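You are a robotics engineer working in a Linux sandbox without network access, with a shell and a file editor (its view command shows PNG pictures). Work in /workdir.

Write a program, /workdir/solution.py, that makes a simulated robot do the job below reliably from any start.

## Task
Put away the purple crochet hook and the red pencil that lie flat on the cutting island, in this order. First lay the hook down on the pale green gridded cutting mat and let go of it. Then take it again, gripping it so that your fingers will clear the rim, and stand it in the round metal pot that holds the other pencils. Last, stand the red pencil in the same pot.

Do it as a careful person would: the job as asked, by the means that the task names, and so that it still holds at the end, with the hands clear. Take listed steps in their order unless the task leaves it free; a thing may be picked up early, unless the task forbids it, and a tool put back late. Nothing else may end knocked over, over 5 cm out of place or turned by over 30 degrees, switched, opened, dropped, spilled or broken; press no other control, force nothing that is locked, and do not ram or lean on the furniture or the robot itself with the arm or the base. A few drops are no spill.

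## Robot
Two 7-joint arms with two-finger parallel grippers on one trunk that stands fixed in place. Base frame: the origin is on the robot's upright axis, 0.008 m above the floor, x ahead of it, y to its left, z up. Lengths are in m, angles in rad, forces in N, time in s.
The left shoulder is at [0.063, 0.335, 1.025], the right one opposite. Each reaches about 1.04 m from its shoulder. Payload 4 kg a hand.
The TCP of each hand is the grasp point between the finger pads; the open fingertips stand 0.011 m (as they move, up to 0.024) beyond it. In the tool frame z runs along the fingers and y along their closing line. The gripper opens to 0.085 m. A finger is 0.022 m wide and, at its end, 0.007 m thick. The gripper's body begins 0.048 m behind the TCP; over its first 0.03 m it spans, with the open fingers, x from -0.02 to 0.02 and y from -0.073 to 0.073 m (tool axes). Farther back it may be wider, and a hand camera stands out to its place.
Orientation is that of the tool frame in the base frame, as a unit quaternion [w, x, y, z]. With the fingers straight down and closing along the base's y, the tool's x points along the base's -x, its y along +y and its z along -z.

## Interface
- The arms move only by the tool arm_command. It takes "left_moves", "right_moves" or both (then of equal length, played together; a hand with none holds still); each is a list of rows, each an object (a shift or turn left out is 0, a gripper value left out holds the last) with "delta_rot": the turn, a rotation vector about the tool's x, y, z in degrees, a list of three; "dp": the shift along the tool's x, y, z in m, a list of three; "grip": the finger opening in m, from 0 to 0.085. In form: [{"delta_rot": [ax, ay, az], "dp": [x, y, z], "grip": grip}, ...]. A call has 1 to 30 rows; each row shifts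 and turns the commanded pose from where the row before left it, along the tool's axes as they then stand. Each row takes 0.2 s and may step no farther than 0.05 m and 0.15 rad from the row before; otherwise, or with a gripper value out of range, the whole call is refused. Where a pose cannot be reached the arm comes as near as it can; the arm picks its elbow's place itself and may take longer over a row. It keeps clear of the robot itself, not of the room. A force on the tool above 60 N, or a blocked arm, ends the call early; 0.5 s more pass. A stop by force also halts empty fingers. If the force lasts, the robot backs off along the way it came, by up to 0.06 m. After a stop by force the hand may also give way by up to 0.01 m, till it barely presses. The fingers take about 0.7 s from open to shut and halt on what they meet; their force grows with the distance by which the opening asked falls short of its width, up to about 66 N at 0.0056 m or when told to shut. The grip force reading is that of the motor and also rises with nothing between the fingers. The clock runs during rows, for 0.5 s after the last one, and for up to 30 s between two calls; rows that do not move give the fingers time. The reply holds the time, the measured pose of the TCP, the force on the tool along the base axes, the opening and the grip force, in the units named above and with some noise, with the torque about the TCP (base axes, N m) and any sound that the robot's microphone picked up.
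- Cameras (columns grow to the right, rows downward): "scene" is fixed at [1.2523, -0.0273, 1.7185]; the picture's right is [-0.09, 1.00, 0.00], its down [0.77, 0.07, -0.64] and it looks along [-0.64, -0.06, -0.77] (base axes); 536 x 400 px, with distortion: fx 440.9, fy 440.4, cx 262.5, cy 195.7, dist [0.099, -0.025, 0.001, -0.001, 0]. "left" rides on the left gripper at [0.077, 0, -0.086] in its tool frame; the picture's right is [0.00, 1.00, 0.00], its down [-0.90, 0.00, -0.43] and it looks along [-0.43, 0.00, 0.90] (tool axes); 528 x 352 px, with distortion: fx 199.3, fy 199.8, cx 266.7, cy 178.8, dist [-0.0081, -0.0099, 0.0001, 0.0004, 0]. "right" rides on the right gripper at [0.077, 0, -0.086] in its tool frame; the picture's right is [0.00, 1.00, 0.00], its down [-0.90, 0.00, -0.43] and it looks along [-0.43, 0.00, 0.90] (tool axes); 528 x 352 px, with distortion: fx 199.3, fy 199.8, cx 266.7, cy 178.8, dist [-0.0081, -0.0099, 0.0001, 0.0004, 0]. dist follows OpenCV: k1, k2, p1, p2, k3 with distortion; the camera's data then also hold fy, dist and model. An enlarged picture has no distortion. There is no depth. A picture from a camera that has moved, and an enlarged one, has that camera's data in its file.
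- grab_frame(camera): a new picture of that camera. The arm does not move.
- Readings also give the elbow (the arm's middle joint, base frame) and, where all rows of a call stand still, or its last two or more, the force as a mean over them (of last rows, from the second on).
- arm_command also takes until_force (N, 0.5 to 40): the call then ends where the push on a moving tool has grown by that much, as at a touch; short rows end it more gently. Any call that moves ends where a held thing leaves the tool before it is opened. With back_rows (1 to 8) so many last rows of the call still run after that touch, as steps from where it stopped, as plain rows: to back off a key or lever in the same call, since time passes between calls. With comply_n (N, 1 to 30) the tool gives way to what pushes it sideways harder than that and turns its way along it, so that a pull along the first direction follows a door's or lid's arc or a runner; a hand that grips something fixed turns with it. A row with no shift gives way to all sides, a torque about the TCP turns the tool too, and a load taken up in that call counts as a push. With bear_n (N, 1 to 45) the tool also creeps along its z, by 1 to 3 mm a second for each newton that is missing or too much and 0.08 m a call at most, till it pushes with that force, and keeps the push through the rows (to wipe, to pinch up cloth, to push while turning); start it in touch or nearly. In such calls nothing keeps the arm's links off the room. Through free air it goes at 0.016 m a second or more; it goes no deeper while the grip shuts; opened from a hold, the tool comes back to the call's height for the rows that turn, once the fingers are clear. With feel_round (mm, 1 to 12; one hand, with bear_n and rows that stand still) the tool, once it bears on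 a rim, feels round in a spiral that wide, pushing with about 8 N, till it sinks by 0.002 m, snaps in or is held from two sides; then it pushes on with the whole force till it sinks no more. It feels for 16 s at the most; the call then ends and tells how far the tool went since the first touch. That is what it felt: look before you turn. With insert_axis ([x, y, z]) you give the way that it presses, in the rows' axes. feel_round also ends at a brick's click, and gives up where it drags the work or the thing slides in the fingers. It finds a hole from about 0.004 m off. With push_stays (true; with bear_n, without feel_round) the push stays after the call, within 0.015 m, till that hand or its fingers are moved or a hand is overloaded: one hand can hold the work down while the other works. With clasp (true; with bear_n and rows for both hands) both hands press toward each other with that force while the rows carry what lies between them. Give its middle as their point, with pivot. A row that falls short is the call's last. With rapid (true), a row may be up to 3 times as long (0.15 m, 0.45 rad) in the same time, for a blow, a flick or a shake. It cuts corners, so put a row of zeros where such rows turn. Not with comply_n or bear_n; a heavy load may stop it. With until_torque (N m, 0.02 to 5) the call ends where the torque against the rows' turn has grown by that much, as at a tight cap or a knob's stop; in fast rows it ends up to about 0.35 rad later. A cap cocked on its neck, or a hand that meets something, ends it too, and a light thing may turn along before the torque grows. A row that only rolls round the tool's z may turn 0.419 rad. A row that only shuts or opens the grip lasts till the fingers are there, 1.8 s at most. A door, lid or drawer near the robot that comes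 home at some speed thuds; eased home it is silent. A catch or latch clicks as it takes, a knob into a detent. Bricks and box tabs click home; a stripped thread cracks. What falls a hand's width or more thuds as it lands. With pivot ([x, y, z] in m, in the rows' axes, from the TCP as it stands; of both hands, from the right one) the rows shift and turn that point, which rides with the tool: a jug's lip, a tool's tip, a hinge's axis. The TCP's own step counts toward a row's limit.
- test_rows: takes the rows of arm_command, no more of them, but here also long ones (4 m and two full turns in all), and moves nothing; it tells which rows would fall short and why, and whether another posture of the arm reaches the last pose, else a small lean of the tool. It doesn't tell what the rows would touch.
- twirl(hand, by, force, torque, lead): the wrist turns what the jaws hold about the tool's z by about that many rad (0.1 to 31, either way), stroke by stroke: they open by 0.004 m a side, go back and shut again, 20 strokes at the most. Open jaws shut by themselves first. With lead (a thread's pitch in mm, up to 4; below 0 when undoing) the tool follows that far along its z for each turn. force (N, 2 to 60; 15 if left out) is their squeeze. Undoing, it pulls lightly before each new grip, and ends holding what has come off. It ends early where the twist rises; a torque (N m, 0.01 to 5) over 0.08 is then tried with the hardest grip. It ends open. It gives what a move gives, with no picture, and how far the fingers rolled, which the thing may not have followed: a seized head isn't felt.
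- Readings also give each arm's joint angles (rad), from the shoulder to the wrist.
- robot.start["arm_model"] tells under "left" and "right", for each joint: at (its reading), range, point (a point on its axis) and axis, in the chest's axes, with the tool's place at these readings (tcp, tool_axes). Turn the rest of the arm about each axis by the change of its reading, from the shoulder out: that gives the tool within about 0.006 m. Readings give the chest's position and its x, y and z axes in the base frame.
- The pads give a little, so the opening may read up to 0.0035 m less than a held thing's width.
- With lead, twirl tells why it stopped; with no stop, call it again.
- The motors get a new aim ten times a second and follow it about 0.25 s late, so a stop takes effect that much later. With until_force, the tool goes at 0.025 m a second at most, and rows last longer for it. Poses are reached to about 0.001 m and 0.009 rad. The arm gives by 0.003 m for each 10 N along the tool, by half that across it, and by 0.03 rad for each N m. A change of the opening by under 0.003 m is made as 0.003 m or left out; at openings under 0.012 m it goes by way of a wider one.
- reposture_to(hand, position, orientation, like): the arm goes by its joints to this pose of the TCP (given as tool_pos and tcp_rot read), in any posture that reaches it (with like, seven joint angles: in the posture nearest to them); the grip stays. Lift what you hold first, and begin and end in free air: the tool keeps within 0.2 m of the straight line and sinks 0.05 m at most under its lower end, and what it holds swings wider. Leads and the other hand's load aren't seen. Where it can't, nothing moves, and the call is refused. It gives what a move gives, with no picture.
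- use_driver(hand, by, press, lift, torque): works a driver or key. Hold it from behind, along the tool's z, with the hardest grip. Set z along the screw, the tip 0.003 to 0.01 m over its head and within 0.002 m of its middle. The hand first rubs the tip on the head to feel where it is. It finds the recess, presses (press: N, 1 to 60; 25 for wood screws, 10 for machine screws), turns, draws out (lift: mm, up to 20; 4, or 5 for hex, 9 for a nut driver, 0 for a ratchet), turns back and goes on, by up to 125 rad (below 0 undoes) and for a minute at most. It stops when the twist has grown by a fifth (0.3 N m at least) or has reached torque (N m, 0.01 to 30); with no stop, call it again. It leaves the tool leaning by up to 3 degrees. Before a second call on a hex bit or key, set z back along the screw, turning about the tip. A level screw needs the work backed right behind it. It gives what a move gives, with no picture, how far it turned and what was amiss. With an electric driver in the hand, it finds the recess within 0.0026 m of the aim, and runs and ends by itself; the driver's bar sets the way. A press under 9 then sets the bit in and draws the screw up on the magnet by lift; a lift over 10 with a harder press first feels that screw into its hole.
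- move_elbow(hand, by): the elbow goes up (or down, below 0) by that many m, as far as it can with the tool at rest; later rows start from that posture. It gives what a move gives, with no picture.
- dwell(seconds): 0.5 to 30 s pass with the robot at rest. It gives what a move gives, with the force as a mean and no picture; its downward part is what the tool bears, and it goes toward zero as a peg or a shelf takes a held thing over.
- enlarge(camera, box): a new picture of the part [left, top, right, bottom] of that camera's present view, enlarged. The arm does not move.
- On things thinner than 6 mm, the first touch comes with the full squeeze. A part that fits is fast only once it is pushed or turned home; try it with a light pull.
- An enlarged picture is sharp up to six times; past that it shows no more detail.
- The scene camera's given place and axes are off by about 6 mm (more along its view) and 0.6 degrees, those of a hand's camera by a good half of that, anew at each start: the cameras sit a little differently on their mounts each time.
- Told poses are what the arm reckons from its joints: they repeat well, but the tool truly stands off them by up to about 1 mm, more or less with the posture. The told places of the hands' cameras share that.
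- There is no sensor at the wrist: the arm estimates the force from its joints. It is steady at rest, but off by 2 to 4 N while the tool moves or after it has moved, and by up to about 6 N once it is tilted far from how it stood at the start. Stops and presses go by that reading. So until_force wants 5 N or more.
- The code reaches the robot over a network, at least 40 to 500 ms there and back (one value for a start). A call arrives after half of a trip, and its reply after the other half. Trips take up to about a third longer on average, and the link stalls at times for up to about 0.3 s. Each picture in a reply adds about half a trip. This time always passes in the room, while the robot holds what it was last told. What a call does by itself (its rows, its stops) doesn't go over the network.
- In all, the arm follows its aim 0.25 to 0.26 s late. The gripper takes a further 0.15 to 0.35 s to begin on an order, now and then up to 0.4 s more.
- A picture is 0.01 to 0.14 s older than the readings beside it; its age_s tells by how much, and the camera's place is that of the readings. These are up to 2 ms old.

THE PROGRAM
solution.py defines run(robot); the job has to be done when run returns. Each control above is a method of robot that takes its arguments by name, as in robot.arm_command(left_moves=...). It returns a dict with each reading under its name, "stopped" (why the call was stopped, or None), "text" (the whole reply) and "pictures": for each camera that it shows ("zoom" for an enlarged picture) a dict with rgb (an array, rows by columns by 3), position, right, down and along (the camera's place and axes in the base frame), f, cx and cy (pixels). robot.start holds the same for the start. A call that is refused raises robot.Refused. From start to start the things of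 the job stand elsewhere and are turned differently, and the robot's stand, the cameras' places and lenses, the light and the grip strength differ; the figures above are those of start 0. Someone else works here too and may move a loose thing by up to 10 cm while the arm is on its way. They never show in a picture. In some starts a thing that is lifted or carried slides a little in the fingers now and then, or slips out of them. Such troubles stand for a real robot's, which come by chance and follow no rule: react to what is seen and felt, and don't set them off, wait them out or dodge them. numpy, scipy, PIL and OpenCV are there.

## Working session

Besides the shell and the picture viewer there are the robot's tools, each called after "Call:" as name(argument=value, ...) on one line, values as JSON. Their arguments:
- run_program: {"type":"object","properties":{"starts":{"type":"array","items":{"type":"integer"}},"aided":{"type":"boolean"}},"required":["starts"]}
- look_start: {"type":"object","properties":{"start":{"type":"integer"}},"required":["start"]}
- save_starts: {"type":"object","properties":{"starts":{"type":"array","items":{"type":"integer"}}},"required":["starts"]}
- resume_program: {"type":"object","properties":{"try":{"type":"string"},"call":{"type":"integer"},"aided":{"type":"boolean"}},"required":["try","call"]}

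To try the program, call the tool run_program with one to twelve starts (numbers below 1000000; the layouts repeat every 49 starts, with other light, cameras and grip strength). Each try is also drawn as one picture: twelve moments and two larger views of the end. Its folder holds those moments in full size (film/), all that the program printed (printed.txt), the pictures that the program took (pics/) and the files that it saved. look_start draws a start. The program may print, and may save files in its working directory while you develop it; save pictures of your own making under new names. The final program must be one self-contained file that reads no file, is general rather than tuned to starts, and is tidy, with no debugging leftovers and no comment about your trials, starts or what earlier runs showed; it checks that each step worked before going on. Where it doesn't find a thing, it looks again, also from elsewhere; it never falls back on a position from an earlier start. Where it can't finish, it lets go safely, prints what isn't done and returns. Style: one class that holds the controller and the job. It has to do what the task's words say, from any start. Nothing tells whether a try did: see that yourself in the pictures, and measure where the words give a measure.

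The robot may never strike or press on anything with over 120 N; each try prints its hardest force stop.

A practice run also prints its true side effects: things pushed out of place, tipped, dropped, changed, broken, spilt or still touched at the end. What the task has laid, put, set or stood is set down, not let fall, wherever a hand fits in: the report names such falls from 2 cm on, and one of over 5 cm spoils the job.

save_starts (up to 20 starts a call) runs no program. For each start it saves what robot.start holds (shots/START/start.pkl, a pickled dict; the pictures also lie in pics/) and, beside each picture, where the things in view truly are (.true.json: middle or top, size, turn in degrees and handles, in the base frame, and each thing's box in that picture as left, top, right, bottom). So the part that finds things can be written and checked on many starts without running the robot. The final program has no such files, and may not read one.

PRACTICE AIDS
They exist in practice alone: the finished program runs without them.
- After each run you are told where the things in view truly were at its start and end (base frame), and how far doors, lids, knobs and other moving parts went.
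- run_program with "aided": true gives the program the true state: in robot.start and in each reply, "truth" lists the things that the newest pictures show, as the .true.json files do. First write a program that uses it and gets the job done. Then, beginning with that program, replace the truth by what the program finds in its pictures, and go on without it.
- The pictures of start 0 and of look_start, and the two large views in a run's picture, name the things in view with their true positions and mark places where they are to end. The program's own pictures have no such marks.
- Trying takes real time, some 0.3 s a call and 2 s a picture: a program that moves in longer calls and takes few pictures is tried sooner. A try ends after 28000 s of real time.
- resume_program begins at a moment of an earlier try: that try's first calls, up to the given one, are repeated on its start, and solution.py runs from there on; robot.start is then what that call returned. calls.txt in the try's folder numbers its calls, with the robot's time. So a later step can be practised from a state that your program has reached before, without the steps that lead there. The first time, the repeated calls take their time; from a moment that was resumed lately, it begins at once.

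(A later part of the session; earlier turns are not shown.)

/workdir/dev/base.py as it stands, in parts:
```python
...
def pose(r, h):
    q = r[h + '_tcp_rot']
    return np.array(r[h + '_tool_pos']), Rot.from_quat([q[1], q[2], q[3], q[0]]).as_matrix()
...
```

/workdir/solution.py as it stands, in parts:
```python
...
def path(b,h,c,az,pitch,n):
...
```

Call:
run_program(starts=[1,2,7,11,14,16,17,18,19,21,22,27], aided=true)

```text
start 1: the program ran to its end; ended at 30 s after 25 calls; force stops 0; side effects: none; picture: runs/006_start1/film.png
truly, at the start (base frame, m): crochet hook middle [0.664, -0.072, 0.93], turned 46.0 degrees; cutting mat top [0.92, -0.045, 0.928], turned -95.0 degrees; pencil middle [0.53, -0.135, 0.929], turned -94.0 degrees; pencil middle [0.461, -0.039, 1.009], turned -96.0 degrees; pencil middle [0.438, -0.061, 1.013], turned -95.0 degrees; pencil middle [0.497, -0.041, 1.021], turned -95.0 degrees; pencil middle [0.514, -0.068, 1.017], turned -95.0 degrees; pencil middle [0.462, -0.108, 1.015], turned -96.0 degrees; pencil pot middle [0.475, -0.073, 0.985], turned -95.0 degrees; pencil middle [0.483, -0.109, 1.012], turned -96.0 degrees; pattern portfolio middle [0.59, 0.228, 0.969], turned -93.0 degrees; pattern portfolio middle [0.589, 0.219, 0.961], turned -81.0 degrees; pattern portfolio middle [0.586, 0.22, 0.95], turned -92.0 degrees; thread catcher middle [0.344, -0.183, 0.796], turned -95.0 degrees; pattern portfolio middle [0.591, 0.21, 0.931], turned -89.0 degrees; pattern portfolio middle [0.598, 0.225, 0.94], turned -81.0 degrees
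truly, at the end (base frame, m): crochet hook middle [0.664, -0.072, 0.93], turned 46.0 degrees; cutting mat top [0.92, -0.045, 0.928], turned -95.0 degrees; pencil pot top [0.475, -0.073, 0.929], turned -95.0 degrees; pencil middle [0.53, -0.135, 0.929], turned -94.0 degrees; pencil middle [0.462, -0.108, 1.015], turned -96.0 degrees; pencil middle [0.483, -0.109, 1.012], turned -96.0 degrees; pencil middle [0.438, -0.061, 1.013], turned -95.0 degrees; pencil middle [0.514, -0.068, 1.017], turned -95.0 degrees; pencil middle [0.497, -0.041, 1.021], turned -95.0 degrees; pencil middle [0.461, -0.039, 1.009], turned -96.0 degrees; pencil pot middle [0.475, -0.073, 0.985], turned -95.0 degrees; pin box middle [0.579, -0.244, 0.937], turned -95.0 degrees; thread catcher middle [0.344, -0.183, 0.796], turned -95.0 degrees; thread tangle middle [0.758, -0.266, 0.932], turned -33.0 degrees; pattern portfolio middle [0.59, 0.228, 0.969], turned -93.0 degrees; pattern portfolio middle [0.589, 0.219, 0.961], turned -81.0 degrees

start 2: the program ran to its end; ended at 28 s after 25 calls; force stops 0; side effects: none; picture: runs/006_start2/film.png
truly, at the start (base frame, m): crochet hook middle [0.775, -0.017, 0.937], turned 178.0 degrees; cutting mat top [0.774, -0.314, 0.935], turned 176.0 degrees; pencil middle [0.671, 0.073, 0.936], turned 178.0 degrees; thread tangle middle [0.548, -0.16, 0.939], turned -121.0 degrees; pin box middle [0.564, 0.019, 0.944], turned 176.0 degrees; marking chalk middle [0.638, -0.248, 0.939], turned -164.0 degrees; thread catcher middle [0.617, 0.256, 0.803], turned 176.0 degrees; pencil middle [0.696, 0.142, 1.022], turned 176.0 degrees; thread tangle middle [0.537, -0.42, 0.939], turned -119.0 degrees; pencil middle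 [0.695, 0.12, 1.019], turned 176.0 degrees; thimble middle [0.615, -0.364, 0.946], turned 176.0 degrees; pencil middle [0.742, 0.167, 1.02], turned 176.0 degrees; pencil middle [0.737, 0.091, 1.024], turned 176.0 degrees; pencil pot middle [0.731, 0.129, 0.992], turned 176.0 degrees; pencil middle [0.765, 0.145, 1.016], turned 176.0 degrees; pencil middle [0.764, 0.109, 1.027], turned 177.0 degrees
truly, at the end (base frame, m): crochet hook middle [0.775, -0.017, 0.937], turned 178.0 degrees; cutting mat top [0.774, -0.314, 0.935], turned 176.0 degrees; pencil pot top [0.731, 0.129, 0.936], turned 176.0 degrees; pencil middle [0.671, 0.073, 0.936], turned 178.0 degrees; pencil middle [0.695, 0.12, 1.019], turned 176.0 degrees; pencil middle [0.696, 0.142, 1.022], turned 176.0 degrees; pencil middle [0.737, 0.091, 1.024], turned 176.0 degrees; pencil middle [0.764, 0.109, 1.027], turned 177.0 degrees; pencil middle [0.742, 0.167, 1.02], turned 176.0 degrees; pencil middle [0.765, 0.145, 1.016], turned 176.0 degrees; pencil pot middle [0.731, 0.129, 0.992], turned 176.0 degrees; pin box middle [0.564, 0.019, 0.944], turned 176.0 degrees; thread catcher middle [0.617, 0.256, 0.803], turned 176.0 degrees; thread tangle middle [0.537, -0.42, 0.939], turned -119.0 degrees; thread tangle middle [0.548, -0.16, 0.939], turned -121.0 degrees; thimble middle [0.615, -0.364, 0.946], turned 176.0 degrees

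start 7: the program ran to its end; ended at 30 s after 25 calls; force stops 0; side effects: none; picture: runs/006_start7/film.png
truly, at the start (base frame, m): crochet hook middle [0.602, 0.028, 0.945], turned -2.0 degrees; cutting mat top [0.893, 0.067, 0.942], turned -92.0 degrees; pencil middle [0.51, -0.047, 0.943], turned -92.0 degrees; pencil middle [0.441, 0.061, 1.035], turned -6.0 degrees; pencil middle [0.469, 0.078, 1.031], turned -6.0 degrees; pencil middle [0.438, 0.025, 1.023], turned -6.0 degrees; pencil middle [0.461, 0.002, 1.027], turned -6.0 degrees; pencil middle [0.509, 0.047, 1.026], turned -7.0 degrees; pencil pot middle [0.473, 0.039, 0.999], turned -6.0 degrees; pencil middle [0.508, 0.025, 1.03], turned -6.0 degrees; thread catcher middle [0.328, -0.109, 0.81], turned -92.0 degrees; pin box middle [0.567, -0.154, 0.952], turned -92.0 degrees; pattern portfolio middle [0.546, 0.309, 0.975], turned -77.0 degrees; pattern portfolio middle [0.546, 0.317, 0.983], turned -89.0 degrees; pattern portfolio middle [0.543, 0.31, 0.964], turned -88.0 degrees; pattern portfolio middle [0.548, 0.3, 0.945], turned -85.0 degrees
truly, at the end (base frame, m): crochet hook middle [0.602, 0.028, 0.945], turned -2.0 degrees; cutting mat top [0.893, 0.067, 0.942], turned -92.0 degrees; pencil pot top [0.473, 0.039, 0.943], turned -6.0 degrees; pencil middle [0.51, -0.047, 0.943], turned -92.0 degrees; pencil middle [0.441, 0.061, 1.035], turned -6.0 degrees; pencil middle [0.438, 0.025, 1.023], turned -6.0 degrees; pencil middle [0.461, 0.002, 1.027], turned -6.0 degrees; pencil middle [0.469, 0.078, 1.031], turned -6.0 degrees; pencil middle [0.508, 0.025, 1.03], turned -6.0 degrees; pencil middle [0.509, 0.047, 1.026], turned -7.0 degrees; pencil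 pot middle [0.473, 0.039, 0.999], turned -6.0 degrees; thread catcher middle [0.328, -0.109, 0.81], turned -92.0 degrees; pin box middle [0.567, -0.154, 0.952], turned -92.0 degrees; pattern portfolio middle [0.546, 0.309, 0.975], turned -77.0 degrees; pattern portfolio middle [0.546, 0.317, 0.983], turned -89.0 degrees; pattern portfolio middle [0.543, 0.31, 0.964], turned -88.0 degrees

start 11: the program ran to its end; ended at 29 s after 25 calls; force stops 0; side effects: none; picture: runs/006_start11/film.png
truly, at the start (base frame, m): crochet hook middle [0.72, -0.149, 0.932], turned 4.0 degrees; cutting mat top [0.927, 0.028, 0.929], turned -88.0 degrees; pencil middle [0.544, -0.12, 0.93], turned -91.0 degrees; pencil middle [0.475, -0.097, 1.016], turned -93.0 degrees; pencil middle [0.496, -0.097, 1.013], turned -94.0 degrees; pencil middle [0.449, -0.051, 1.014], turned -93.0 degrees; pencil middle [0.525, -0.055, 1.018], turned -93.0 degrees; pencil middle [0.47, -0.027, 1.01], turned -93.0 degrees; pencil pot middle [0.486, -0.062, 0.986], turned -93.0 degrees; pencil middle [0.507, -0.028, 1.022], turned -93.0 degrees; thread catcher middle [0.361, -0.177, 0.797], turned -93.0 degrees; pin box middle [0.599, -0.227, 0.956], turned 87.0 degrees; pattern portfolio middle [0.588, 0.245, 0.97], turned -90.0 degrees; pattern portfolio middle [0.587, 0.236, 0.962], turned -78.0 degrees; pattern portfolio middle [0.584, 0.237, 0.951], turned -89.0 degrees; pattern portfolio middle [0.589, 0.227, 0.932], turned -86.0 degrees
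truly, at the end (base frame, m): crochet hook middle [0.72, -0.149, 0.932], turned 4.0 degrees; cutting mat top [0.927, 0.028, 0.929], turned -88.0 degrees; pencil pot top [0.486, -0.062, 0.93], turned -93.0 degrees; pencil middle [0.544, -0.12, 0.93], turned -91.0 degrees; pencil middle [0.475, -0.097, 1.016], turned -93.0 degrees; pencil middle [0.496, -0.097, 1.013], turned -94.0 degrees; pencil middle [0.449, -0.051, 1.014], turned -93.0 degrees; pencil middle [0.525, -0.055, 1.018], turned -93.0 degrees; pencil middle [0.507, -0.028, 1.022], turned -93.0 degrees; pencil middle [0.47, -0.027, 1.01], turned -93.0 degrees; pencil pot middle [0.486, -0.062, 0.986], turned -93.0 degrees; pin box middle [0.599, -0.227, 0.956], turned 87.0 degrees; thread catcher middle [0.361, -0.177, 0.797], turned -93.0 degrees; pattern portfolio middle [0.588, 0.245, 0.97], turned -90.0 degrees; thread tangle middle [0.778, -0.241, 0.934], turned -30.0 degrees; pattern portfolio middle [0.587, 0.236, 0.962], turned -78.0 degrees

start 14: the program ran to its end; ended at 33 s after 25 calls; force stops 0; side effects: none; picture: runs/006_start14/film.png
truly, at the start (base frame, m): crochet hook middle [0.713, 0.079, 0.942], turned -86.0 degrees; cutting mat top [0.779, -0.207, 0.939], turned -176.0 degrees; pencil middle [0.629, 0.164, 0.941], turned -176.0 degrees; pin box middle [0.529, 0.097, 0.949], turned -176.0 degrees; pencil middle [0.669, 0.227, 1.032], turned 9.0 degrees; thread catcher middle [0.551, 0.338, 0.808], turned -176.0 degrees; pencil middle [0.676, 0.191, 1.02], turned 9.0 degrees; pencil middle [0.691, 0.25, 1.028], turned 9.0 degrees; pencil middle [0.704, 0.175, 1.024], turned 9.0 degrees; thread tangle middle [0.536, -0.083, 0.944], turned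 -114.0 degrees; pencil pot middle [0.706, 0.214, 0.997], turned 9.0 degrees; pencil middle [0.739, 0.231, 1.023], turned 8.0 degrees; pencil middle [0.743, 0.21, 1.027], turned 9.0 degrees; marking chalk middle [0.637, -0.159, 0.944], turned -156.0 degrees; thread tangle middle [0.558, -0.342, 0.944], turned -112.0 degrees; thimble middle [0.629, -0.277, 0.95], turned -176.0 degrees
truly, at the end (base frame, m): crochet hook middle [0.713, 0.079, 0.942], turned -86.0 degrees; cutting mat top [0.779, -0.207, 0.939], turned -176.0 degrees; pencil pot top [0.706, 0.214, 0.941], turned 9.0 degrees; pencil middle [0.629, 0.164, 0.941], turned -176.0 degrees; pencil middle [0.669, 0.227, 1.032], turned 9.0 degrees; pencil middle [0.676, 0.191, 1.02], turned 9.0 degrees; pencil middle [0.704, 0.175, 1.024], turned 9.0 degrees; pencil middle [0.691, 0.25, 1.028], turned 9.0 degrees; pencil middle [0.743, 0.21, 1.027], turned 9.0 degrees; pencil middle [0.739, 0.231, 1.023], turned 8.0 degrees; pencil pot middle [0.706, 0.214, 0.997], turned 9.0 degrees; pin box middle [0.529, 0.097, 0.949], turned -176.0 degrees; thread catcher middle [0.551, 0.338, 0.808], turned -176.0 degrees; thread tangle middle [0.536, -0.083, 0.944], turned -114.0 degrees; thread tangle middle [0.558, -0.342, 0.944], turned -112.0 degrees; marking chalk middle [0.637, -0.159, 0.944], turned -156.0 degrees

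start 16: the program ran to its end; ended at 28 s after 25 calls; force stops 0; side effects: none; picture: runs/006_start16/film.png
truly, at the start (base frame, m): crochet hook middle [0.496, 0.071, 0.932], turned -94.0 degrees; cutting mat top [0.886, 0.073, 0.929], turned 85.0 degrees; pencil middle [0.504, -0.062, 0.93], turned -91.0 degrees; pencil middle [0.435, -0.039, 1.017], turned -93.0 degrees; pencil middle [0.457, -0.038, 1.013], turned -93.0 degrees; pencil middle [0.409, 0.007, 1.014], turned -92.0 degrees; pencil middle [0.43, 0.031, 1.01], turned -92.0 degrees; pencil middle [0.485, 0.004, 1.018], turned -92.0 degrees; pencil middle [0.467, 0.031, 1.022], turned -92.0 degrees; pencil pot middle [0.447, -0.003, 0.986], turned -92.0 degrees; thread catcher middle [0.322, -0.12, 0.797], turned -92.0 degrees; pin box middle [0.56, -0.168, 0.939], turned 88.0 degrees; pattern portfolio middle [0.546, 0.303, 0.97], turned -90.0 degrees; pattern portfolio middle [0.545, 0.295, 0.962], turned -78.0 degrees; pattern portfolio middle [0.542, 0.296, 0.951], turned -88.0 degrees; pattern portfolio middle [0.547, 0.286, 0.932], turned -85.0 degrees
truly, at the end (base frame, m): crochet hook middle [0.496, 0.071, 0.932], turned -94.0 degrees; cutting mat top [0.886, 0.073, 0.929], turned 85.0 degrees; pencil pot top [0.447, -0.003, 0.93], turned -92.0 degrees; pencil middle [0.504, -0.062, 0.93], turned -91.0 degrees; pencil middle [0.435, -0.039, 1.017], turned -93.0 degrees; pencil middle [0.457, -0.038, 1.013], turned -93.0 degrees; pencil middle [0.485, 0.004, 1.018], turned -92.0 degrees; pencil middle [0.409, 0.007, 1.014], turned -92.0 degrees; pencil middle [0.467, 0.031, 1.022], turned -92.0 degrees; pencil middle [0.43, 0.031, 1.01], turned -92.0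 degrees; pencil pot middle [0.447, -0.003, 0.986], turned -92.0 degrees; pin box middle [0.56, -0.168, 0.939], turned 88.0 degrees; thread catcher middle [0.322, -0.12, 0.797], turned -92.0 degrees; pattern portfolio middle [0.546, 0.303, 0.97], turned -90.0 degrees; pattern portfolio middle [0.545, 0.295, 0.962], turned -78.0 degrees; pattern portfolio middle [0.542, 0.296, 0.951], turned -88.0 degrees

start 17: the program ran to its end; ended at 25 s after 25 calls; force stops 0; side effects: none; picture: runs/006_start17/film.png
truly, at the start (base frame, m): crochet hook middle [0.646, -0.146, 0.929], turned 82.0 degrees; cutting mat top [0.899, 0.011, 0.926], turned -95.0 degrees; pencil middle [0.51, -0.084, 0.928], turned -93.0 degrees; pencil middle [0.44, 0.012, 1.008], turned -95.0 degrees; pencil middle [0.418, -0.011, 1.011], turned -95.0 degrees; pencil middle [0.476, 0.01, 1.019], turned -95.0 degrees; pencil middle [0.442, -0.057, 1.014], turned -95.0 degrees; pencil middle [0.494, -0.017, 1.015], turned -95.0 degrees; pencil middle [0.463, -0.058, 1.01], turned -96.0 degrees; pencil pot middle [0.455, -0.023, 0.984], turned -95.0 degrees; pin box middle [0.561, -0.192, 0.936], turned -95.0 degrees; thread catcher middle [0.325, -0.134, 0.795], turned -95.0 degrees; pattern portfolio middle [0.566, 0.28, 0.968], turned -92.0 degrees; pattern portfolio middle [0.565, 0.271, 0.96], turned -80.0 degrees; pattern portfolio middle [0.563, 0.272, 0.949], turned -91.0 degrees; pattern portfolio middle [0.567, 0.262, 0.93], turned -88.0 degrees
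truly, at the end (base frame, m): crochet hook middle [0.646, -0.146, 0.929], turned 82.0 degrees; cutting mat top [0.899, 0.011, 0.926], turned -95.0 degrees; pencil pot top [0.455, -0.023, 0.928], turned -95.0 degrees; pencil middle [0.51, -0.084, 0.928], turned -93.0 degrees; pencil middle [0.442, -0.057, 1.014], turned -95.0 degrees; pencil middle [0.463, -0.058, 1.01], turned -96.0 degrees; pencil middle [0.494, -0.017, 1.015], turned -95.0 degrees; pencil middle [0.418, -0.011, 1.011], turned -95.0 degrees; pencil middle [0.476, 0.01, 1.019], turned -95.0 degrees; pencil middle [0.44, 0.012, 1.008], turned -95.0 degrees; pencil pot middle [0.455, -0.023, 0.984], turned -95.0 degrees; pin box middle [0.561, -0.192, 0.936], turned -95.0 degrees; thread catcher middle [0.325, -0.134, 0.795], turned -95.0 degrees; pattern portfolio middle [0.566, 0.28, 0.968], turned -92.0 degrees; pattern portfolio middle [0.565, 0.271, 0.96], turned -80.0 degrees; pattern portfolio middle [0.563, 0.272, 0.949], turned -91.0 degrees

start 18: the program ran to its end; ended at 29 s after 25 calls; force stops 0; side effects: none; picture: runs/006_start18/film.png
truly, at the start (base frame, m): crochet hook middle [0.726, -0.061, 0.938], turned 22.0 degrees; cutting mat top [0.754, -0.306, 0.935], turned 176.0 degrees; pencil middle [0.653, 0.081, 0.936], turned 178.0 degrees; thread tangle middle [0.528, -0.151, 0.94], turned -121.0 degrees; marking chalk middle [0.619, -0.239, 0.939], turned -164.0 degrees; pin box middle [0.545, 0.028, 0.962], turned -4.0 degrees; thimble middle [0.595, -0.356, 0.946], turned 176.0 degrees; thread tangle middle [0.517, -0.411, 0.94], turned -119.0 degrees; pencil middle [0.678, 0.15, 1.022], turned 176.0 degrees; pencil middle [0.677, 0.128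, 1.019], turned 175.0 degrees; thread catcher middle [0.599, 0.265, 0.803], turned 176.0 degrees; pencil middle [0.719, 0.099, 1.024], turned 176.0 degrees; pencil middle [0.723, 0.175, 1.02], turned 176.0 degrees; pencil pot middle [0.712, 0.137, 0.992], turned 176.0 degrees; cutting mat middle [0.754, -0.306, 0.934], turned 176.0 degrees; near island drawer middle [0.639, -0.187, 0.776], slid to 0.0 (shut 0.0, open 0.312)
truly, at the end (base frame, m): crochet hook middle [0.726, -0.061, 0.938], turned 22.0 degrees; cutting mat top [0.754, -0.306, 0.935], turned 176.0 degrees; pencil pot top [0.712, 0.137, 0.936], turned 176.0 degrees; pencil middle [0.653, 0.081, 0.936], turned 178.0 degrees; pencil middle [0.677, 0.128, 1.019], turned 175.0 degrees; pencil middle [0.678, 0.15, 1.022], turned 176.0 degrees; pencil middle [0.719, 0.099, 1.024], turned 176.0 degrees; pencil middle [0.746, 0.117, 1.028], turned 176.0 degrees; pencil middle [0.723, 0.175, 1.02], turned 176.0 degrees; pencil middle [0.747, 0.153, 1.016], turned 176.0 degrees; pencil pot middle [0.712, 0.137, 0.992], turned 176.0 degrees; pin box middle [0.545, 0.028, 0.962], turned -4.0 degrees; thread catcher middle [0.599, 0.265, 0.803], turned 176.0 degrees; thread tangle middle [0.517, -0.411, 0.94], turned -119.0 degrees; thread tangle middle [0.528, -0.151, 0.94], turned -121.0 degrees; thimble middle [0.595, -0.356, 0.946], turned 176.0 degrees
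truly, parts that move: near island drawer slides from 0 (shut) to 312 (open) mm: 0 at the start, 0 to 0 on the way, 0 at the end

start 19: the program ran to its end; ended at 30 s after 25 calls; force stops 0; side effects: none; picture: runs/006_start19/film.png
truly, at the start (base frame, m): crochet hook middle [0.629, -0.036, 0.927], turned 2.0 degrees; cutting mat top [0.897, 0.043, 0.924], turned -93.0 degrees; pencil middle [0.511, -0.063, 0.926], turned -93.0 degrees; pencil middle [0.527, -0.024, 1.013], turned 168.0 degrees; pencil middle [0.49, 0.011, 1.008], turned 168.0 degrees; pencil middle [0.493, 0.032, 1.012], turned 168.0 degrees; pencil middle [0.556, -0.01, 1.017], turned 169.0 degrees; pencil middle [0.542, 0.05, 1.009], turned 168.0 degrees; pin box middle [0.566, -0.171, 0.934], turned -93.0 degrees; pattern portfolio middle [0.555, 0.301, 0.966], turned -90.0 degrees; pattern portfolio middle [0.554, 0.292, 0.958], turned -78.0 degrees; pencil pot middle [0.526, 0.015, 0.982], turned 168.0 degrees; pattern portfolio middle [0.552, 0.293, 0.947], turned -89.0 degrees; pencil middle [0.562, 0.026, 1.006], turned 168.0 degrees; thread catcher middle [0.329, -0.121, 0.793], turned -93.0 degrees; pattern portfolio middle [0.557, 0.283, 0.928], turned -86.0 degrees
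truly, at the end (base frame, m): crochet hook middle [0.629, -0.036, 0.927], turned 2.0 degrees; cutting mat top [0.897, 0.043, 0.924], turned -93.0 degrees; pencil pot top [0.526, 0.015, 0.926], turned 168.0 degrees; pencil middle [0.511, -0.063, 0.926], turned -93.0 degrees; pencil middle [0.493, 0.032, 1.012], turned 168.0 degrees; pencil middle [0.49, 0.011, 1.008], turned 168.0 degrees; pencil middle [0.527, -0.024, 1.013], turned 168.0 degrees; pencil middle [0.556, -0.01, 1.017], turned 169.0 degrees; pencil middle [0.542, 0.05, 1.009], turned 168.0 degrees; pencil middle [0.562, 0.026, 1.006], turned 168.0 degrees; pencil pot middle [0.526, 0.015, 0.982], turned 168.0 degrees; pin box middle [0.566, -0.171, 0.934], turned -93.0 degrees; thread catcher middle [0.329, -0.121, 0.793], turned -93.0 degrees; pattern portfolio middle [0.554, 0.292, 0.958], turned -78.0 degrees; pattern portfolio middle [0.555, 0.301, 0.966], turned -90.0 degrees; pattern portfolio middle [0.552, 0.293, 0.947], turned -89.0 degrees

start 21: the program ran to its end; ended at 30 s after 25 calls; force stops 0; side effects: none; picture: runs/006_start21/film.png
truly, at the start (base frame, m): crochet hook middle [0.646, -0.008, 0.937], turned -143.0 degrees; cutting mat top [0.879, 0.084, 0.934], turned -85.0 degrees; pencil middle [0.513, -0.077, 0.936], turned -83.0 degrees; pencil middle [0.441, -0.063, 1.022], turned -85.0 degrees; pattern portfolio middle [0.504, 0.29, 0.976], turned -82.0 degrees; pencil middle [0.463, -0.06, 1.018], turned -85.0 degrees; pattern portfolio middle [0.505, 0.282, 0.968], turned -70.0 degrees; pencil middle [0.463, 0.009, 1.027], turned -84.0 degrees; pattern portfolio middle [0.502, 0.282, 0.957], turned -81.0 degrees; pencil middle [0.427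, 0.004, 1.016], turned -85.0 degrees; pencil middle [0.409, -0.022, 1.019], turned -85.0 degrees; pattern portfolio middle [0.508, 0.273, 0.938], turned -78.0 degrees; pattern portfolio middle [0.513, 0.289, 0.947], turned -70.0 degrees; pencil middle [0.485, -0.015, 1.023], turned -85.0 degrees; pencil pot middle [0.448, -0.027, 0.992], turned -85.0 degrees; pin box middle [0.583, -0.175, 0.944], turned -85.0 degrees
truly, at the end (base frame, m): crochet hook middle [0.646, -0.008, 0.937], turned -143.0 degrees; cutting mat top [0.879, 0.084, 0.934], turned -85.0 degrees; pencil pot top [0.448, -0.027, 0.936], turned -85.0 degrees; pencil middle [0.513, -0.077, 0.936], turned -83.0 degrees; pencil middle [0.441, -0.063, 1.022], turned -85.0 degrees; pencil middle [0.463, -0.06, 1.018], turned -85.0 degrees; pencil middle [0.409, -0.022, 1.019], turned -85.0 degrees; pencil middle [0.485, -0.015, 1.023], turned -85.0 degrees; pencil middle [0.463, 0.009, 1.027], turned -84.0 degrees; pencil middle [0.427, 0.004, 1.016], turned -85.0 degrees; pencil pot middle [0.448, -0.027, 0.992], turned -85.0 degrees; pin box middle [0.583, -0.175, 0.944], turned -85.0 degrees; thread catcher middle [0.34, -0.159, 0.803], turned -85.0 degrees; pattern portfolio middle [0.504, 0.29, 0.976], turned -82.0 degrees; pattern portfolio middle [0.505, 0.282, 0.968], turned -70.0 degrees; pattern portfolio middle [0.502, 0.282, 0.957], turned -81.0 degrees

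start 22: the program ran to its end; ended at 26 s after 25 calls; force stops 0; side effects: none; picture: runs/006_start22/film.png
truly, at the start (base frame, m): crochet hook middle [0.865, -0.082, 0.93], turned -116.0 degrees; cutting mat top [0.896, 0.218, 0.927], turned 132.0 degrees; pencil middle [0.787, -0.217, 0.928], turned -46.0 degrees; pencil middle [0.669, -0.202, 1.008], turned -48.0 degrees; pencil middle [0.671, -0.234, 1.012], turned -48.0 degrees; pencil middle [0.696, -0.177, 1.02], turned -48.0 degrees; pattern portfolio middle [0.562, 0.074, 0.968], turned -46.0 degrees; pattern portfolio middle [0.567, 0.067, 0.96], turned -34.0 degrees; pattern portfolio middle [0.565, 0.066, 0.949], turned -44.0 degrees; pencil middle [0.721, -0.248, 1.015], turned -48.0 degrees; pencil pot middle [0.705, -0.215, 0.984], turned -48.0 degrees; pencil middle [0.728, -0.183, 1.016], turned -48.0 degrees; pattern portfolio middle [0.57, 0.078, 0.939], turned -33.0 degrees; pencil middle [0.737, -0.233, 1.011], turned -49.0 degrees; pattern portfolio middle [0.575, 0.062, 0.93], turned -41.0 degrees
truly, at the end (base frame, m): crochet hook middle [0.865, -0.082, 0.93], turned -116.0 degrees; cutting mat top [0.896, 0.218, 0.927], turned 132.0 degrees; pencil pot top [0.705, -0.215, 0.928], turned -48.0 degrees; pencil middle [0.787, -0.217, 0.928], turned -46.0 degrees; pencil middle [0.671, -0.234, 1.012], turned -48.0 degrees; pencil middle [0.721, -0.248, 1.015], turned -48.0 degrees; pencil middle [0.669, -0.202, 1.008], turned -48.0 degrees; pencil middle [0.696, -0.177, 1.02], turned -48.0 degrees; pencil middle [0.737, -0.233, 1.011], turned -49.0 degrees; pencil middle [0.728, -0.183, 1.016], turned -48.0 degrees; pencil pot middle [0.705, -0.215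, 0.984], turned -48.0 degrees; thread catcher middle [0.697, -0.385, 0.795], turned -48.0 degrees; pin box middle [0.901, -0.254, 0.937], turned -48.0 degrees; pattern portfolio middle [0.567, 0.067, 0.96], turned -34.0 degrees

start 27: the program ran to its end; ended at 28 s after 25 calls; force stops 0; side effects: none; picture: runs/006_start27/film.png
truly, at the start (base frame, m): crochet hook middle [0.542, -0.029, 0.93], turned 84.0 degrees; cutting mat top [0.866, 0.154, 0.927], turned -86.0 degrees; pencil middle [0.495, 0.003, 0.928], turned -85.0 degrees; pencil middle [0.448, 0.09, 1.02], turned -86.0 degrees; pencil middle [0.412, 0.086, 1.008], turned -86.0 degrees; pencil middle [0.424, 0.018, 1.014], turned -86.0 degrees; pencil middle [0.446, 0.021, 1.011], turned -87.0 degrees; pencil middle [0.393, 0.061, 1.012], turned -86.0 degrees; pencil middle [0.469, 0.066, 1.016], turned -86.0 degrees; pencil pot middle [0.432, 0.055, 0.984], turned -86.0 degrees; pin box middle [0.562, -0.097, 0.937], turned 94.0 degrees; pattern portfolio middle [0.497, 0.361, 0.96], turned -72.0 degrees; pattern portfolio middle [0.497, 0.37, 0.968], turned -84.0 degrees; pattern portfolio middle [0.495, 0.362, 0.949], turned -82.0 degrees; thread catcher middle [0.32, -0.075, 0.795], turned -86.0 degrees; pattern portfolio middle [0.5, 0.352, 0.93], turned -79.0 degrees
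truly, at the end (base frame, m): crochet hook middle [0.542, -0.029, 0.93], turned 84.0 degrees; cutting mat top [0.866, 0.154, 0.927], turned -86.0 degrees; pencil pot top [0.432, 0.055, 0.928], turned -86.0 degrees; pencil middle [0.495, 0.003, 0.928], turned -85.0 degrees; pencil middle [0.393, 0.061, 1.012], turned -86.0 degrees; pencil middle [0.424, 0.018, 1.014], turned -86.0 degrees; pencil middle [0.412, 0.086, 1.008], turned -86.0 degrees; pencil middle [0.448, 0.09, 1.02], turned -86.0 degrees; pencil middle [0.446, 0.021, 1.011], turned -87.0 degrees; pencil middle [0.469, 0.066, 1.016], turned -86.0 degrees; pencil pot middle [0.432, 0.055, 0.984], turned -86.0 degrees; thread catcher middle [0.32, -0.075, 0.795], turned -86.0 degrees; pin box middle [0.562, -0.097, 0.937], turned 94.0 degrees; pattern portfolio middle [0.497, 0.361, 0.96], turned -72.0 degrees; pattern portfolio middle [0.497, 0.37, 0.968], turned -84.0 degrees; pattern portfolio middle [0.495, 0.362, 0.949], turned -82.0 degrees
```

```bash
cd /workdir; python3 - <<'E'
import pickle,cv2,numpy as np
rows=[]
for s in [1,2,7,11,14,16,17,18,19,21,22,27]:
    L=pickle.load(open(f'runs/006_start{s}/log.pkl','rb'))
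    P=[r['pictures']['zoom']['rgb'][:,:,::-1] for n,r in L[1:] if n=='enlarge']
    rows.append(np.hstack([cv2.resize(P[i],(264,177),interpolation=cv2.INTER_AREA) for i in (6,3,12)]))
    cv2.putText(rows[-1],str(s),(3,20),0,0.7,(0,255,255),2)
cv2.imwrite('view/a.jpg',np.hstack([np.vstack(rows[:6]),np.vstack(rows[6:])]),[1,92])
E
```

```text
(no output)
```

View /workdir/view/a.jpg

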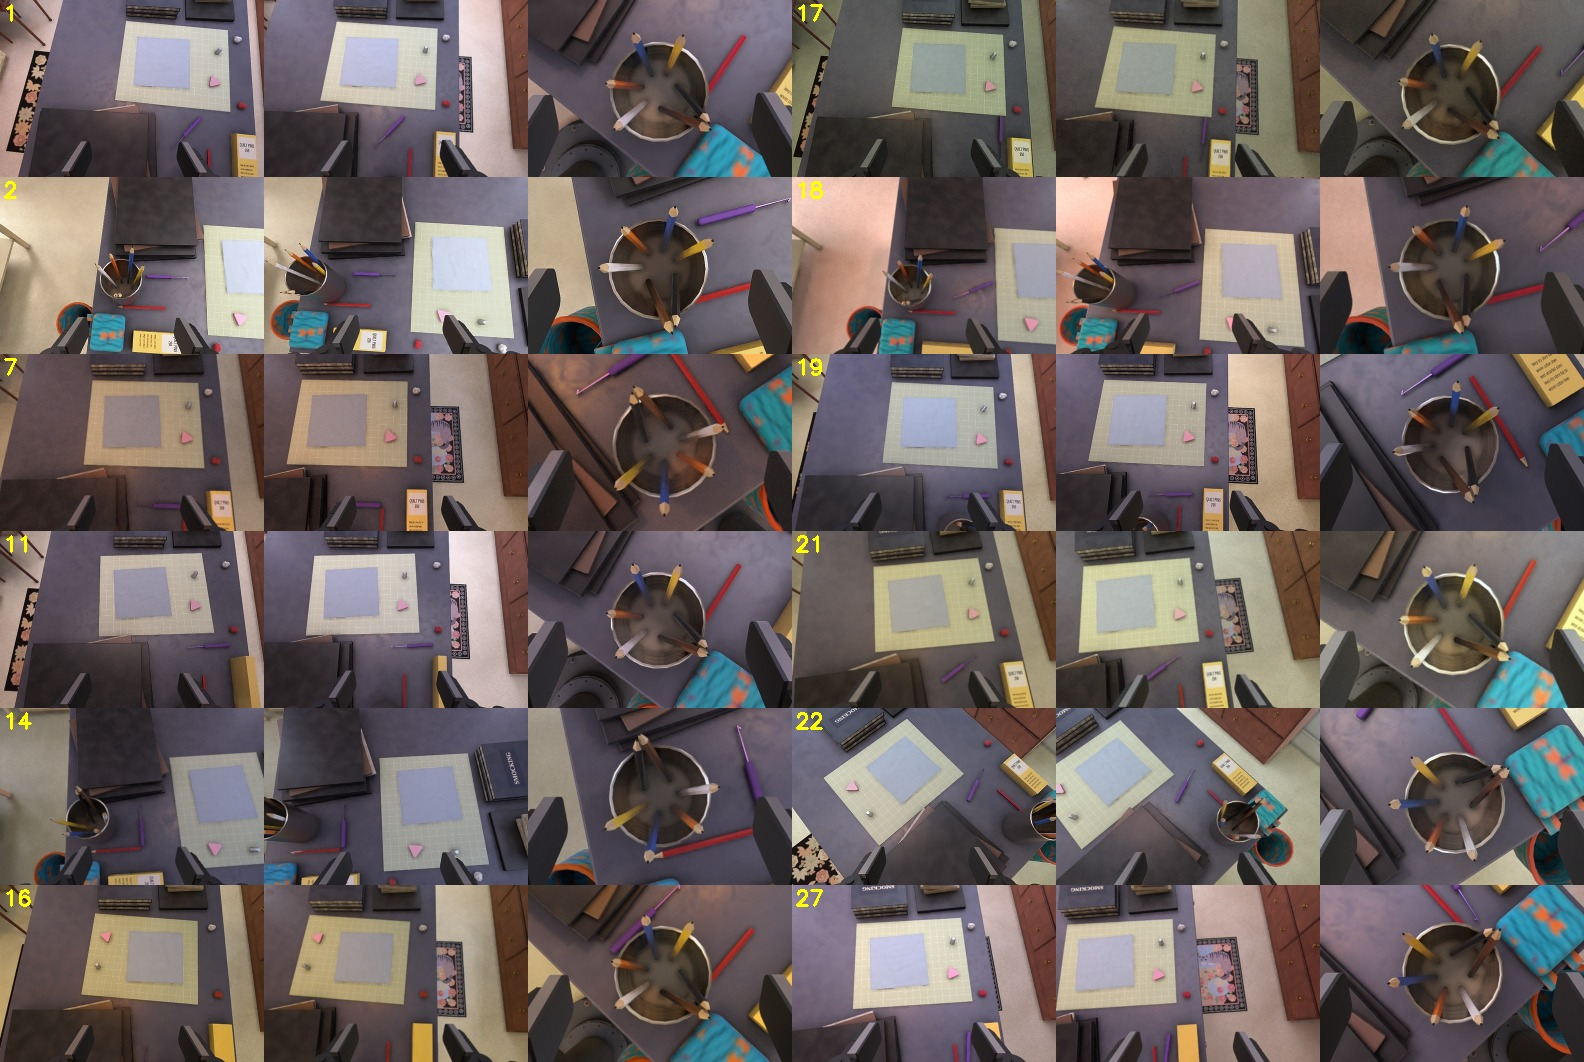

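```bash
cd /workdir; cat > dev/t2.py <<'E'
import pickle,cv2,numpy as np,sys
sys.path.insert(0,'dev')
from base import pose
def body(w):
    ext=np.sqrt(0.0572**2-(w/2-0.005)**2)-0.0572   # how far the fingers draw back as they open
    y=w/2; S=[]
    for s in (-1,1):
        for x in (-0.007,0.007):
            for z,r in ((0.020,0.0045),(0.009,0.005),(-0.004,0.006)): S.append((x,s*(y+r-0.001),z+ext,r))
            S.append((x,s*(y+0.011),-0.017+ext,0.008)); S.append((x,s*(y+0.026),-0.028+ext,0.008))
        for x in (-0.012,0.012):
            for t in (0,0.33,0.66): S.append((x,s*((y+0.008)*(1-t)+0.0127*t),(-0.022+ext)*(1-t)-0.077*t,0.008))
        a=np.array([y+0.026,-0.028+ext]); b=np.array([0.054+0.1*w,-0.064+1.5*ext])
        for t in (0.5,1): p=a+(b-a)*t; S.append((0,s*p[0],p[1],0.013))
        S.append((0,s*0.04,-0.08,0.013)); S.append((0,s*0.014,-0.088,0.028))
    S+=[(0,0,-0.11,0.039),(0,0,-0.135,0.04),(-0.04,0,-0.118,0.018),(0.084,0,-0.10,0.023),(0.055,0,-0.112,0.014)]
    S+=[(0.06,y,-0.16,0.022) for y in (-0.028,0,0.028)]+[(0,0,z,0.046) for z in (-0.165,-0.2,-0.24,-0.275)]+[(0,0,-0.309,0.055)]
    return np.array(S)
def proj(p,X):
    d=X-p['position']; z=d@p['along']; return np.c_[p['cx']+p['f']*(d@p['right'])/z,p['cy']+p['f']*(d@p['down'])/z],z
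if __name__=='__main__':
    L=pickle.load(open('runs/005_start0/log.pkl','rb')); ims=[]; st=L[0][1]; k=0
    for n,r in L[1:]:
        if 'left_tool_pos' in r: st=r
        for c,p in r.get('pictures',{}).items():
            if k in (1,6,12,2):
                im=cv2.resize(p['rgb'][:,:,::-1],None,fx=2,fy=2,interpolation=cv2.INTER_CUBIC); im=(255*(im/255.)**0.6).astype(np.uint8)
                t,R=pose(st,'right'); S=body(st['right_grip_width']); uv,z=proj(p,t+S[:,:3]@R.T)
                for (u,v),zz,rr in zip(uv,z,S[:,3]):
                    if zz>0.045: cv2.circle(im,(int(2*u),int(2*v)),int(2*p['f']*rr/zz),(0,255,0),1)
                ims.append(im[:700,{1:360,6:100,12:0,2:330}[k]:][:,:{1:400,6:700,12:500,2:400}[k]])
            k+=1
    top=np.hstack(ims)
    F=[]
    for s in (1,7,17,22):
        L=pickle.load(open(f'runs/006_start{s}/log.pkl','rb')); r=L[-1][1]; p=r['pictures']['zoom']; h=r['tag'][1]; t,R=pose(r['state'],h)
        im=(255*(p['rgb'][:,:,::-1]/255.)**0.6).astype(np.uint8).copy()
        for sg in (-1,1):
            X=np.array([[-0.011,0.0425,-0.026],[-0.011,0.0425,0.011],[0.011,0.0425,0.011],[0.011,0.05,0.011],[0.011,0.05,-0.026]])*[1,sg,1]
            for u,v in proj(p,t+X@R.T)[0]: cv2.circle(im,(int(u),int(v)),2,(0,255,0),-1)
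        F.append(im[:,14:514])
    cv2.imwrite('view/a.jpg',np.vstack([top,np.hstack(F)]),[1,92])
E
python3 dev/t2.py
```

```text
(no output)
```

View /workdir/view/a.jpg

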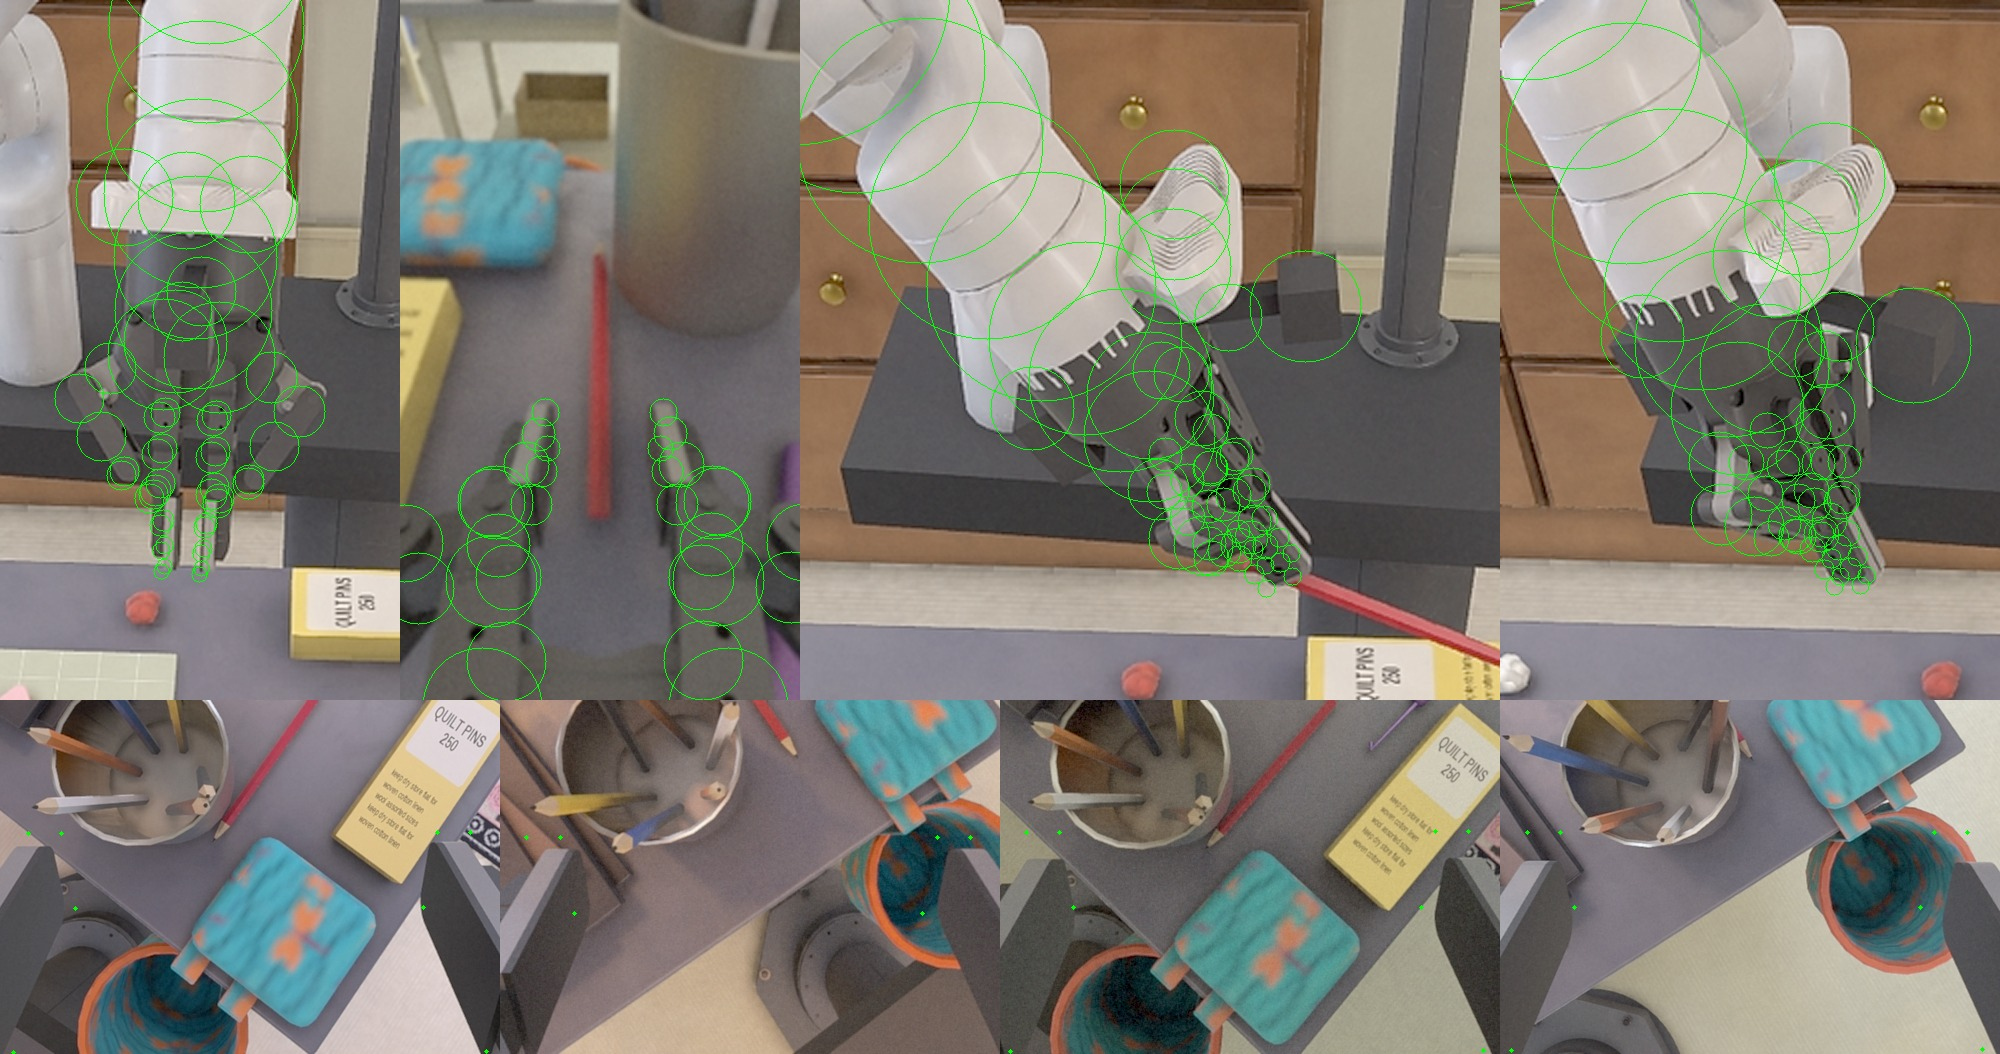

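```bash
cd /workdir; cat > dev/data.py <<'E'
import pickle,numpy as np
STARTS=[1,2,7,11,14,16,17,18,19,21,22,27]
def load(s):
    L=pickle.load(open(f'runs/006_start{s}/log.pkl','rb'))
    T={'stand':{}}
    for n,r in L:
        for t in r.get('truth',[]):
            if t['name']=='crochet hook': T['hook']=(np.array(t['centre']),np.radians(t['yaw']+90))
            if t['name']=='pencil' and t['tilt']>60: T['pencil']=(np.array(t['centre']),np.radians(t['yaw']-90)); T['z']=t['foot_top_z'][0]
            if t['name']=='pencil' and t['tilt']<60: T['stand'][tuple(t['centre'])]=t
            if t['name']=='pencil pot': T['pot']=np.array(t.get('centre',t.get('top')))
            if t['name']=='cutting mat' and 'top' in t: T['mat']=(np.array(t['top']),np.radians(t['yaw']))
    return L,T
E
cat > dev/t3.py <<'E'
import sys; sys.path.insert(0,'dev')
from data import *; from t2 import proj
import cv2
np.set_printoptions(precision=2,suppress=True,linewidth=200)
for s in STARTS:
    L,T=load(s)
    for h in ('left','right'):
        o={}
        for n,r in L:
            if r.get('tag')!=('survey',h): continue
            p=r['pictures']['zoom']; I=np.log(cv2.GaussianBlur(p['rgb'].astype(np.float32),(0,0),0.7)+8)
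            F=np.dstack([I[...,0]-I[...,1],I[...,2]-I[...,1],I[...,1]])
            def add(k,X,key=None):
                uv=proj(p,X)[0].round().astype(int)
                for u,v in uv:
                    if 3<u<524 and 3<v<270:
                        w=F[v-2:v+3,u-2:u+3].reshape(-1,3)
                        o.setdefault(k,[]).append(w[np.argmax(w@key)] if key else w.mean(0))
            c,a=T['hook']; u=np.array([np.cos(a),np.sin(a),0]); add('hook',c+np.outer(np.linspace(-0.06,0,7),u),[1,1,0]); add('shaft',c+np.outer(np.linspace(0.03,0.06,7),u),[1,1,0])
            add('table',c+np.outer(np.linspace(-0.06,0.06,7),u)+0.015*np.cross(u,[0,0,1]))
            c,a=T['pencil']; u=np.array([np.cos(a),np.sin(a),0]); add('pen',c+np.outer(np.linspace(-0.07,0.0,7),u),[1,0,0])
            c,a=T['mat']; u=np.array([np.cos(a),np.sin(a),0]); v=np.cross(u,[0,0,1])
            add('mat',np.vstack([c+np.outer(np.linspace(-0.15,0.15,9),u)+k*0.135*v for k in (-1,1)])); add('fab',c+np.outer(np.linspace(-0.08,0.08,7),v))
        print(s,h[0],*[f'{k}{np.median(v,0)}' for k,v in sorted(o.items())])
E
python3 dev/t3.py
```

```text
1 l fab[-0.01  0.15  5.27] hook[0.46 0.75 4.3 ] mat[ 0.03 -0.06  5.36] pen[1.08 0.27 3.51] shaft[0.19 0.4  4.4 ] table[0.07 0.17 4.52]
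1 r fab[-0.01  0.14  5.28] hook[0.48 0.76 3.82] mat[ 0.03 -0.08  5.34] pen[1.23 0.31 3.74] shaft[0.28 0.38 4.38] table[0.11 0.12 4.65]
2 l fab[-0.03  0.07  5.43] hook[0.41 0.67 4.43] mat[-0.   -0.13  5.43] pen[1.12 0.04 4.11] shaft[0.23 0.34 4.51] table[0.07 0.1  4.65]
2 r fab[-0.04  0.08  5.47] hook[0.45 0.77 3.98] mat[-0.01 -0.1   5.46] pen[1.22 0.02 4.05] shaft[0.2  0.38 3.98] table[0.06 0.15 4.42]
7 l fab[0.12 0.01 4.9 ] hook[0.6  0.68 3.92] mat[ 0.16 -0.21  5.06] pen[ 1.1  -0.03  3.47] shaft[0.29 0.26 4.02] table[0.19 0.06 4.17]
7 r fab[0.12 0.01 4.94] hook[0.62 0.65 3.92] mat[ 0.16 -0.21  5.09] pen[1.24 0.   3.6 ] shaft[0.39 0.22 3.95] table[0.23 0.01 4.28]
11 l fab[0.03 0.11 5.05] hook[0.46 0.68 4.06] mat[ 0.07 -0.08  5.2 ] pen[0.94 0.07 3.27] shaft[0.23 0.38 4.  ] table[0.1  0.15 4.29]
11 r fab[0.01 0.15 5.13] hook[0.4  0.64 4.19] mat[ 0.05 -0.05  5.28] pen[1.09 0.12 3.77] shaft[0.23 0.34 4.55] table[0.09 0.14 4.62]
14 l fab[-0.02  0.16  4.9 ] hook[0.44 0.69 3.89] mat[ 0.02 -0.04  5.03] pen[1.04 0.11 3.71] shaft[0.22 0.39 4.13] table[0.08 0.16 4.24]
14 r fab[-0.03  0.17  5.02] hook[0.43 0.77 3.79] mat[ 0.   -0.04  5.1 ] pen[0.89 0.09 3.98] shaft[0.23 0.45 3.77] table[0.06 0.2  4.12]
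16 l fab[ 0.06 -0.02  5.11] hook[0.61 0.58 3.75] mat[ 0.1  -0.31  5.17] pen[ 1.08 -0.13  3.45] shaft[0.33 0.2  4.08] table[0.22 0.01 4.03]
16 r fab[ 0.08 -0.    5.05] hook[0.26 0.04 3.2 ] mat[ 0.1  -0.29  5.11] pen[ 1.11 -0.06  3.77] shaft[0.24 0.12 4.15] table[ 0.2  -0.15  4.  ]
17 l fab[-0.08 -0.03  5.1 ] hook[0.33 0.5  4.12] mat[-0.04 -0.22  5.18] pen[ 0.78 -0.    3.94] shaft[0.18 0.34 3.56] table[0.   0.04 4.11]
17 r fab[-0.04 -0.04  5.06] hook[0.36 0.47 4.12] mat[ 0.   -0.24  5.14] pen[0.98 0.03 3.67] shaft[0.24 0.2  4.32] table[ 0.07 -0.01  4.38]
18 l fab[-0.    0.08  5.13] hook[0.44 0.6  4.23] mat[ 0.05 -0.14  5.2 ] pen[1.16 0.27 3.77] shaft[0.28 0.3  4.29] table[0.12 0.1  4.44]
18 r fab[0.04 0.06 5.13] hook[0.49 0.6  4.22] mat[ 0.08 -0.15  5.22] pen[1.23 0.23 3.83] shaft[0.27 0.3  4.07] table[0.15 0.1  4.39]
19 l fab[-0.05  0.15  5.16] hook[0.4  0.68 4.07] mat[-0.   -0.06  5.15] pen[ 0.3  -0.38  3.45] shaft[0.17 0.39 4.3 ] table[0.04 0.18 4.43]
19 r fab[-0.01  0.11  5.19] hook[0.49 0.65 3.73] mat[ 0.05 -0.1   5.21] pen[1.   0.1  3.76] shaft[0.23 0.34 4.27] table[0.12 0.16 4.54]
21 l fab[ 0.01 -0.04  5.17] hook[0.48 0.51 4.35] mat[ 0.04 -0.26  5.28] pen[ 0.87 -0.26  3.93] shaft[0.2  0.23 4.43] table[ 0.08 -0.03  4.5 ]
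21 r fab[-0.03 -0.01  5.32] hook[0.45 0.55 4.08] mat[-0.   -0.22  5.42] pen[ 0.85 -0.2   4.18] shaft[0.24 0.23 4.58] table[ 0.08 -0.02  4.58]
22 l fab[-0.05  0.09  5.23] hook[0.4  0.68 4.32] mat[-0.   -0.1   5.29] pen[0.92 0.23 4.03] shaft[0.12 0.36 4.19] table[0.02 0.13 4.48]
22 r fab[-0.06  0.09  5.24] hook[0.4  0.67 4.09] mat[ 0.  -0.1  5.3] pen[0.76 0.23 3.85] shaft[0.13 0.4  4.58] table[0.03 0.14 4.47]
27 l fab[-0.01  0.12  5.22] hook[0.49 0.8  3.86] mat[ 0.04 -0.11  5.32] pen[1.24 0.22 3.85] shaft[0.2  0.12 4.18] table[0.08 0.16 4.44]
27 r fab[0.02 0.1  5.23] hook[0.53 0.74 3.56] mat[ 0.06 -0.13  5.28] pen[0.75 0.18 3.78] shaft[0.25 0.34 4.15] table[0.22 0.24 4.34]
```

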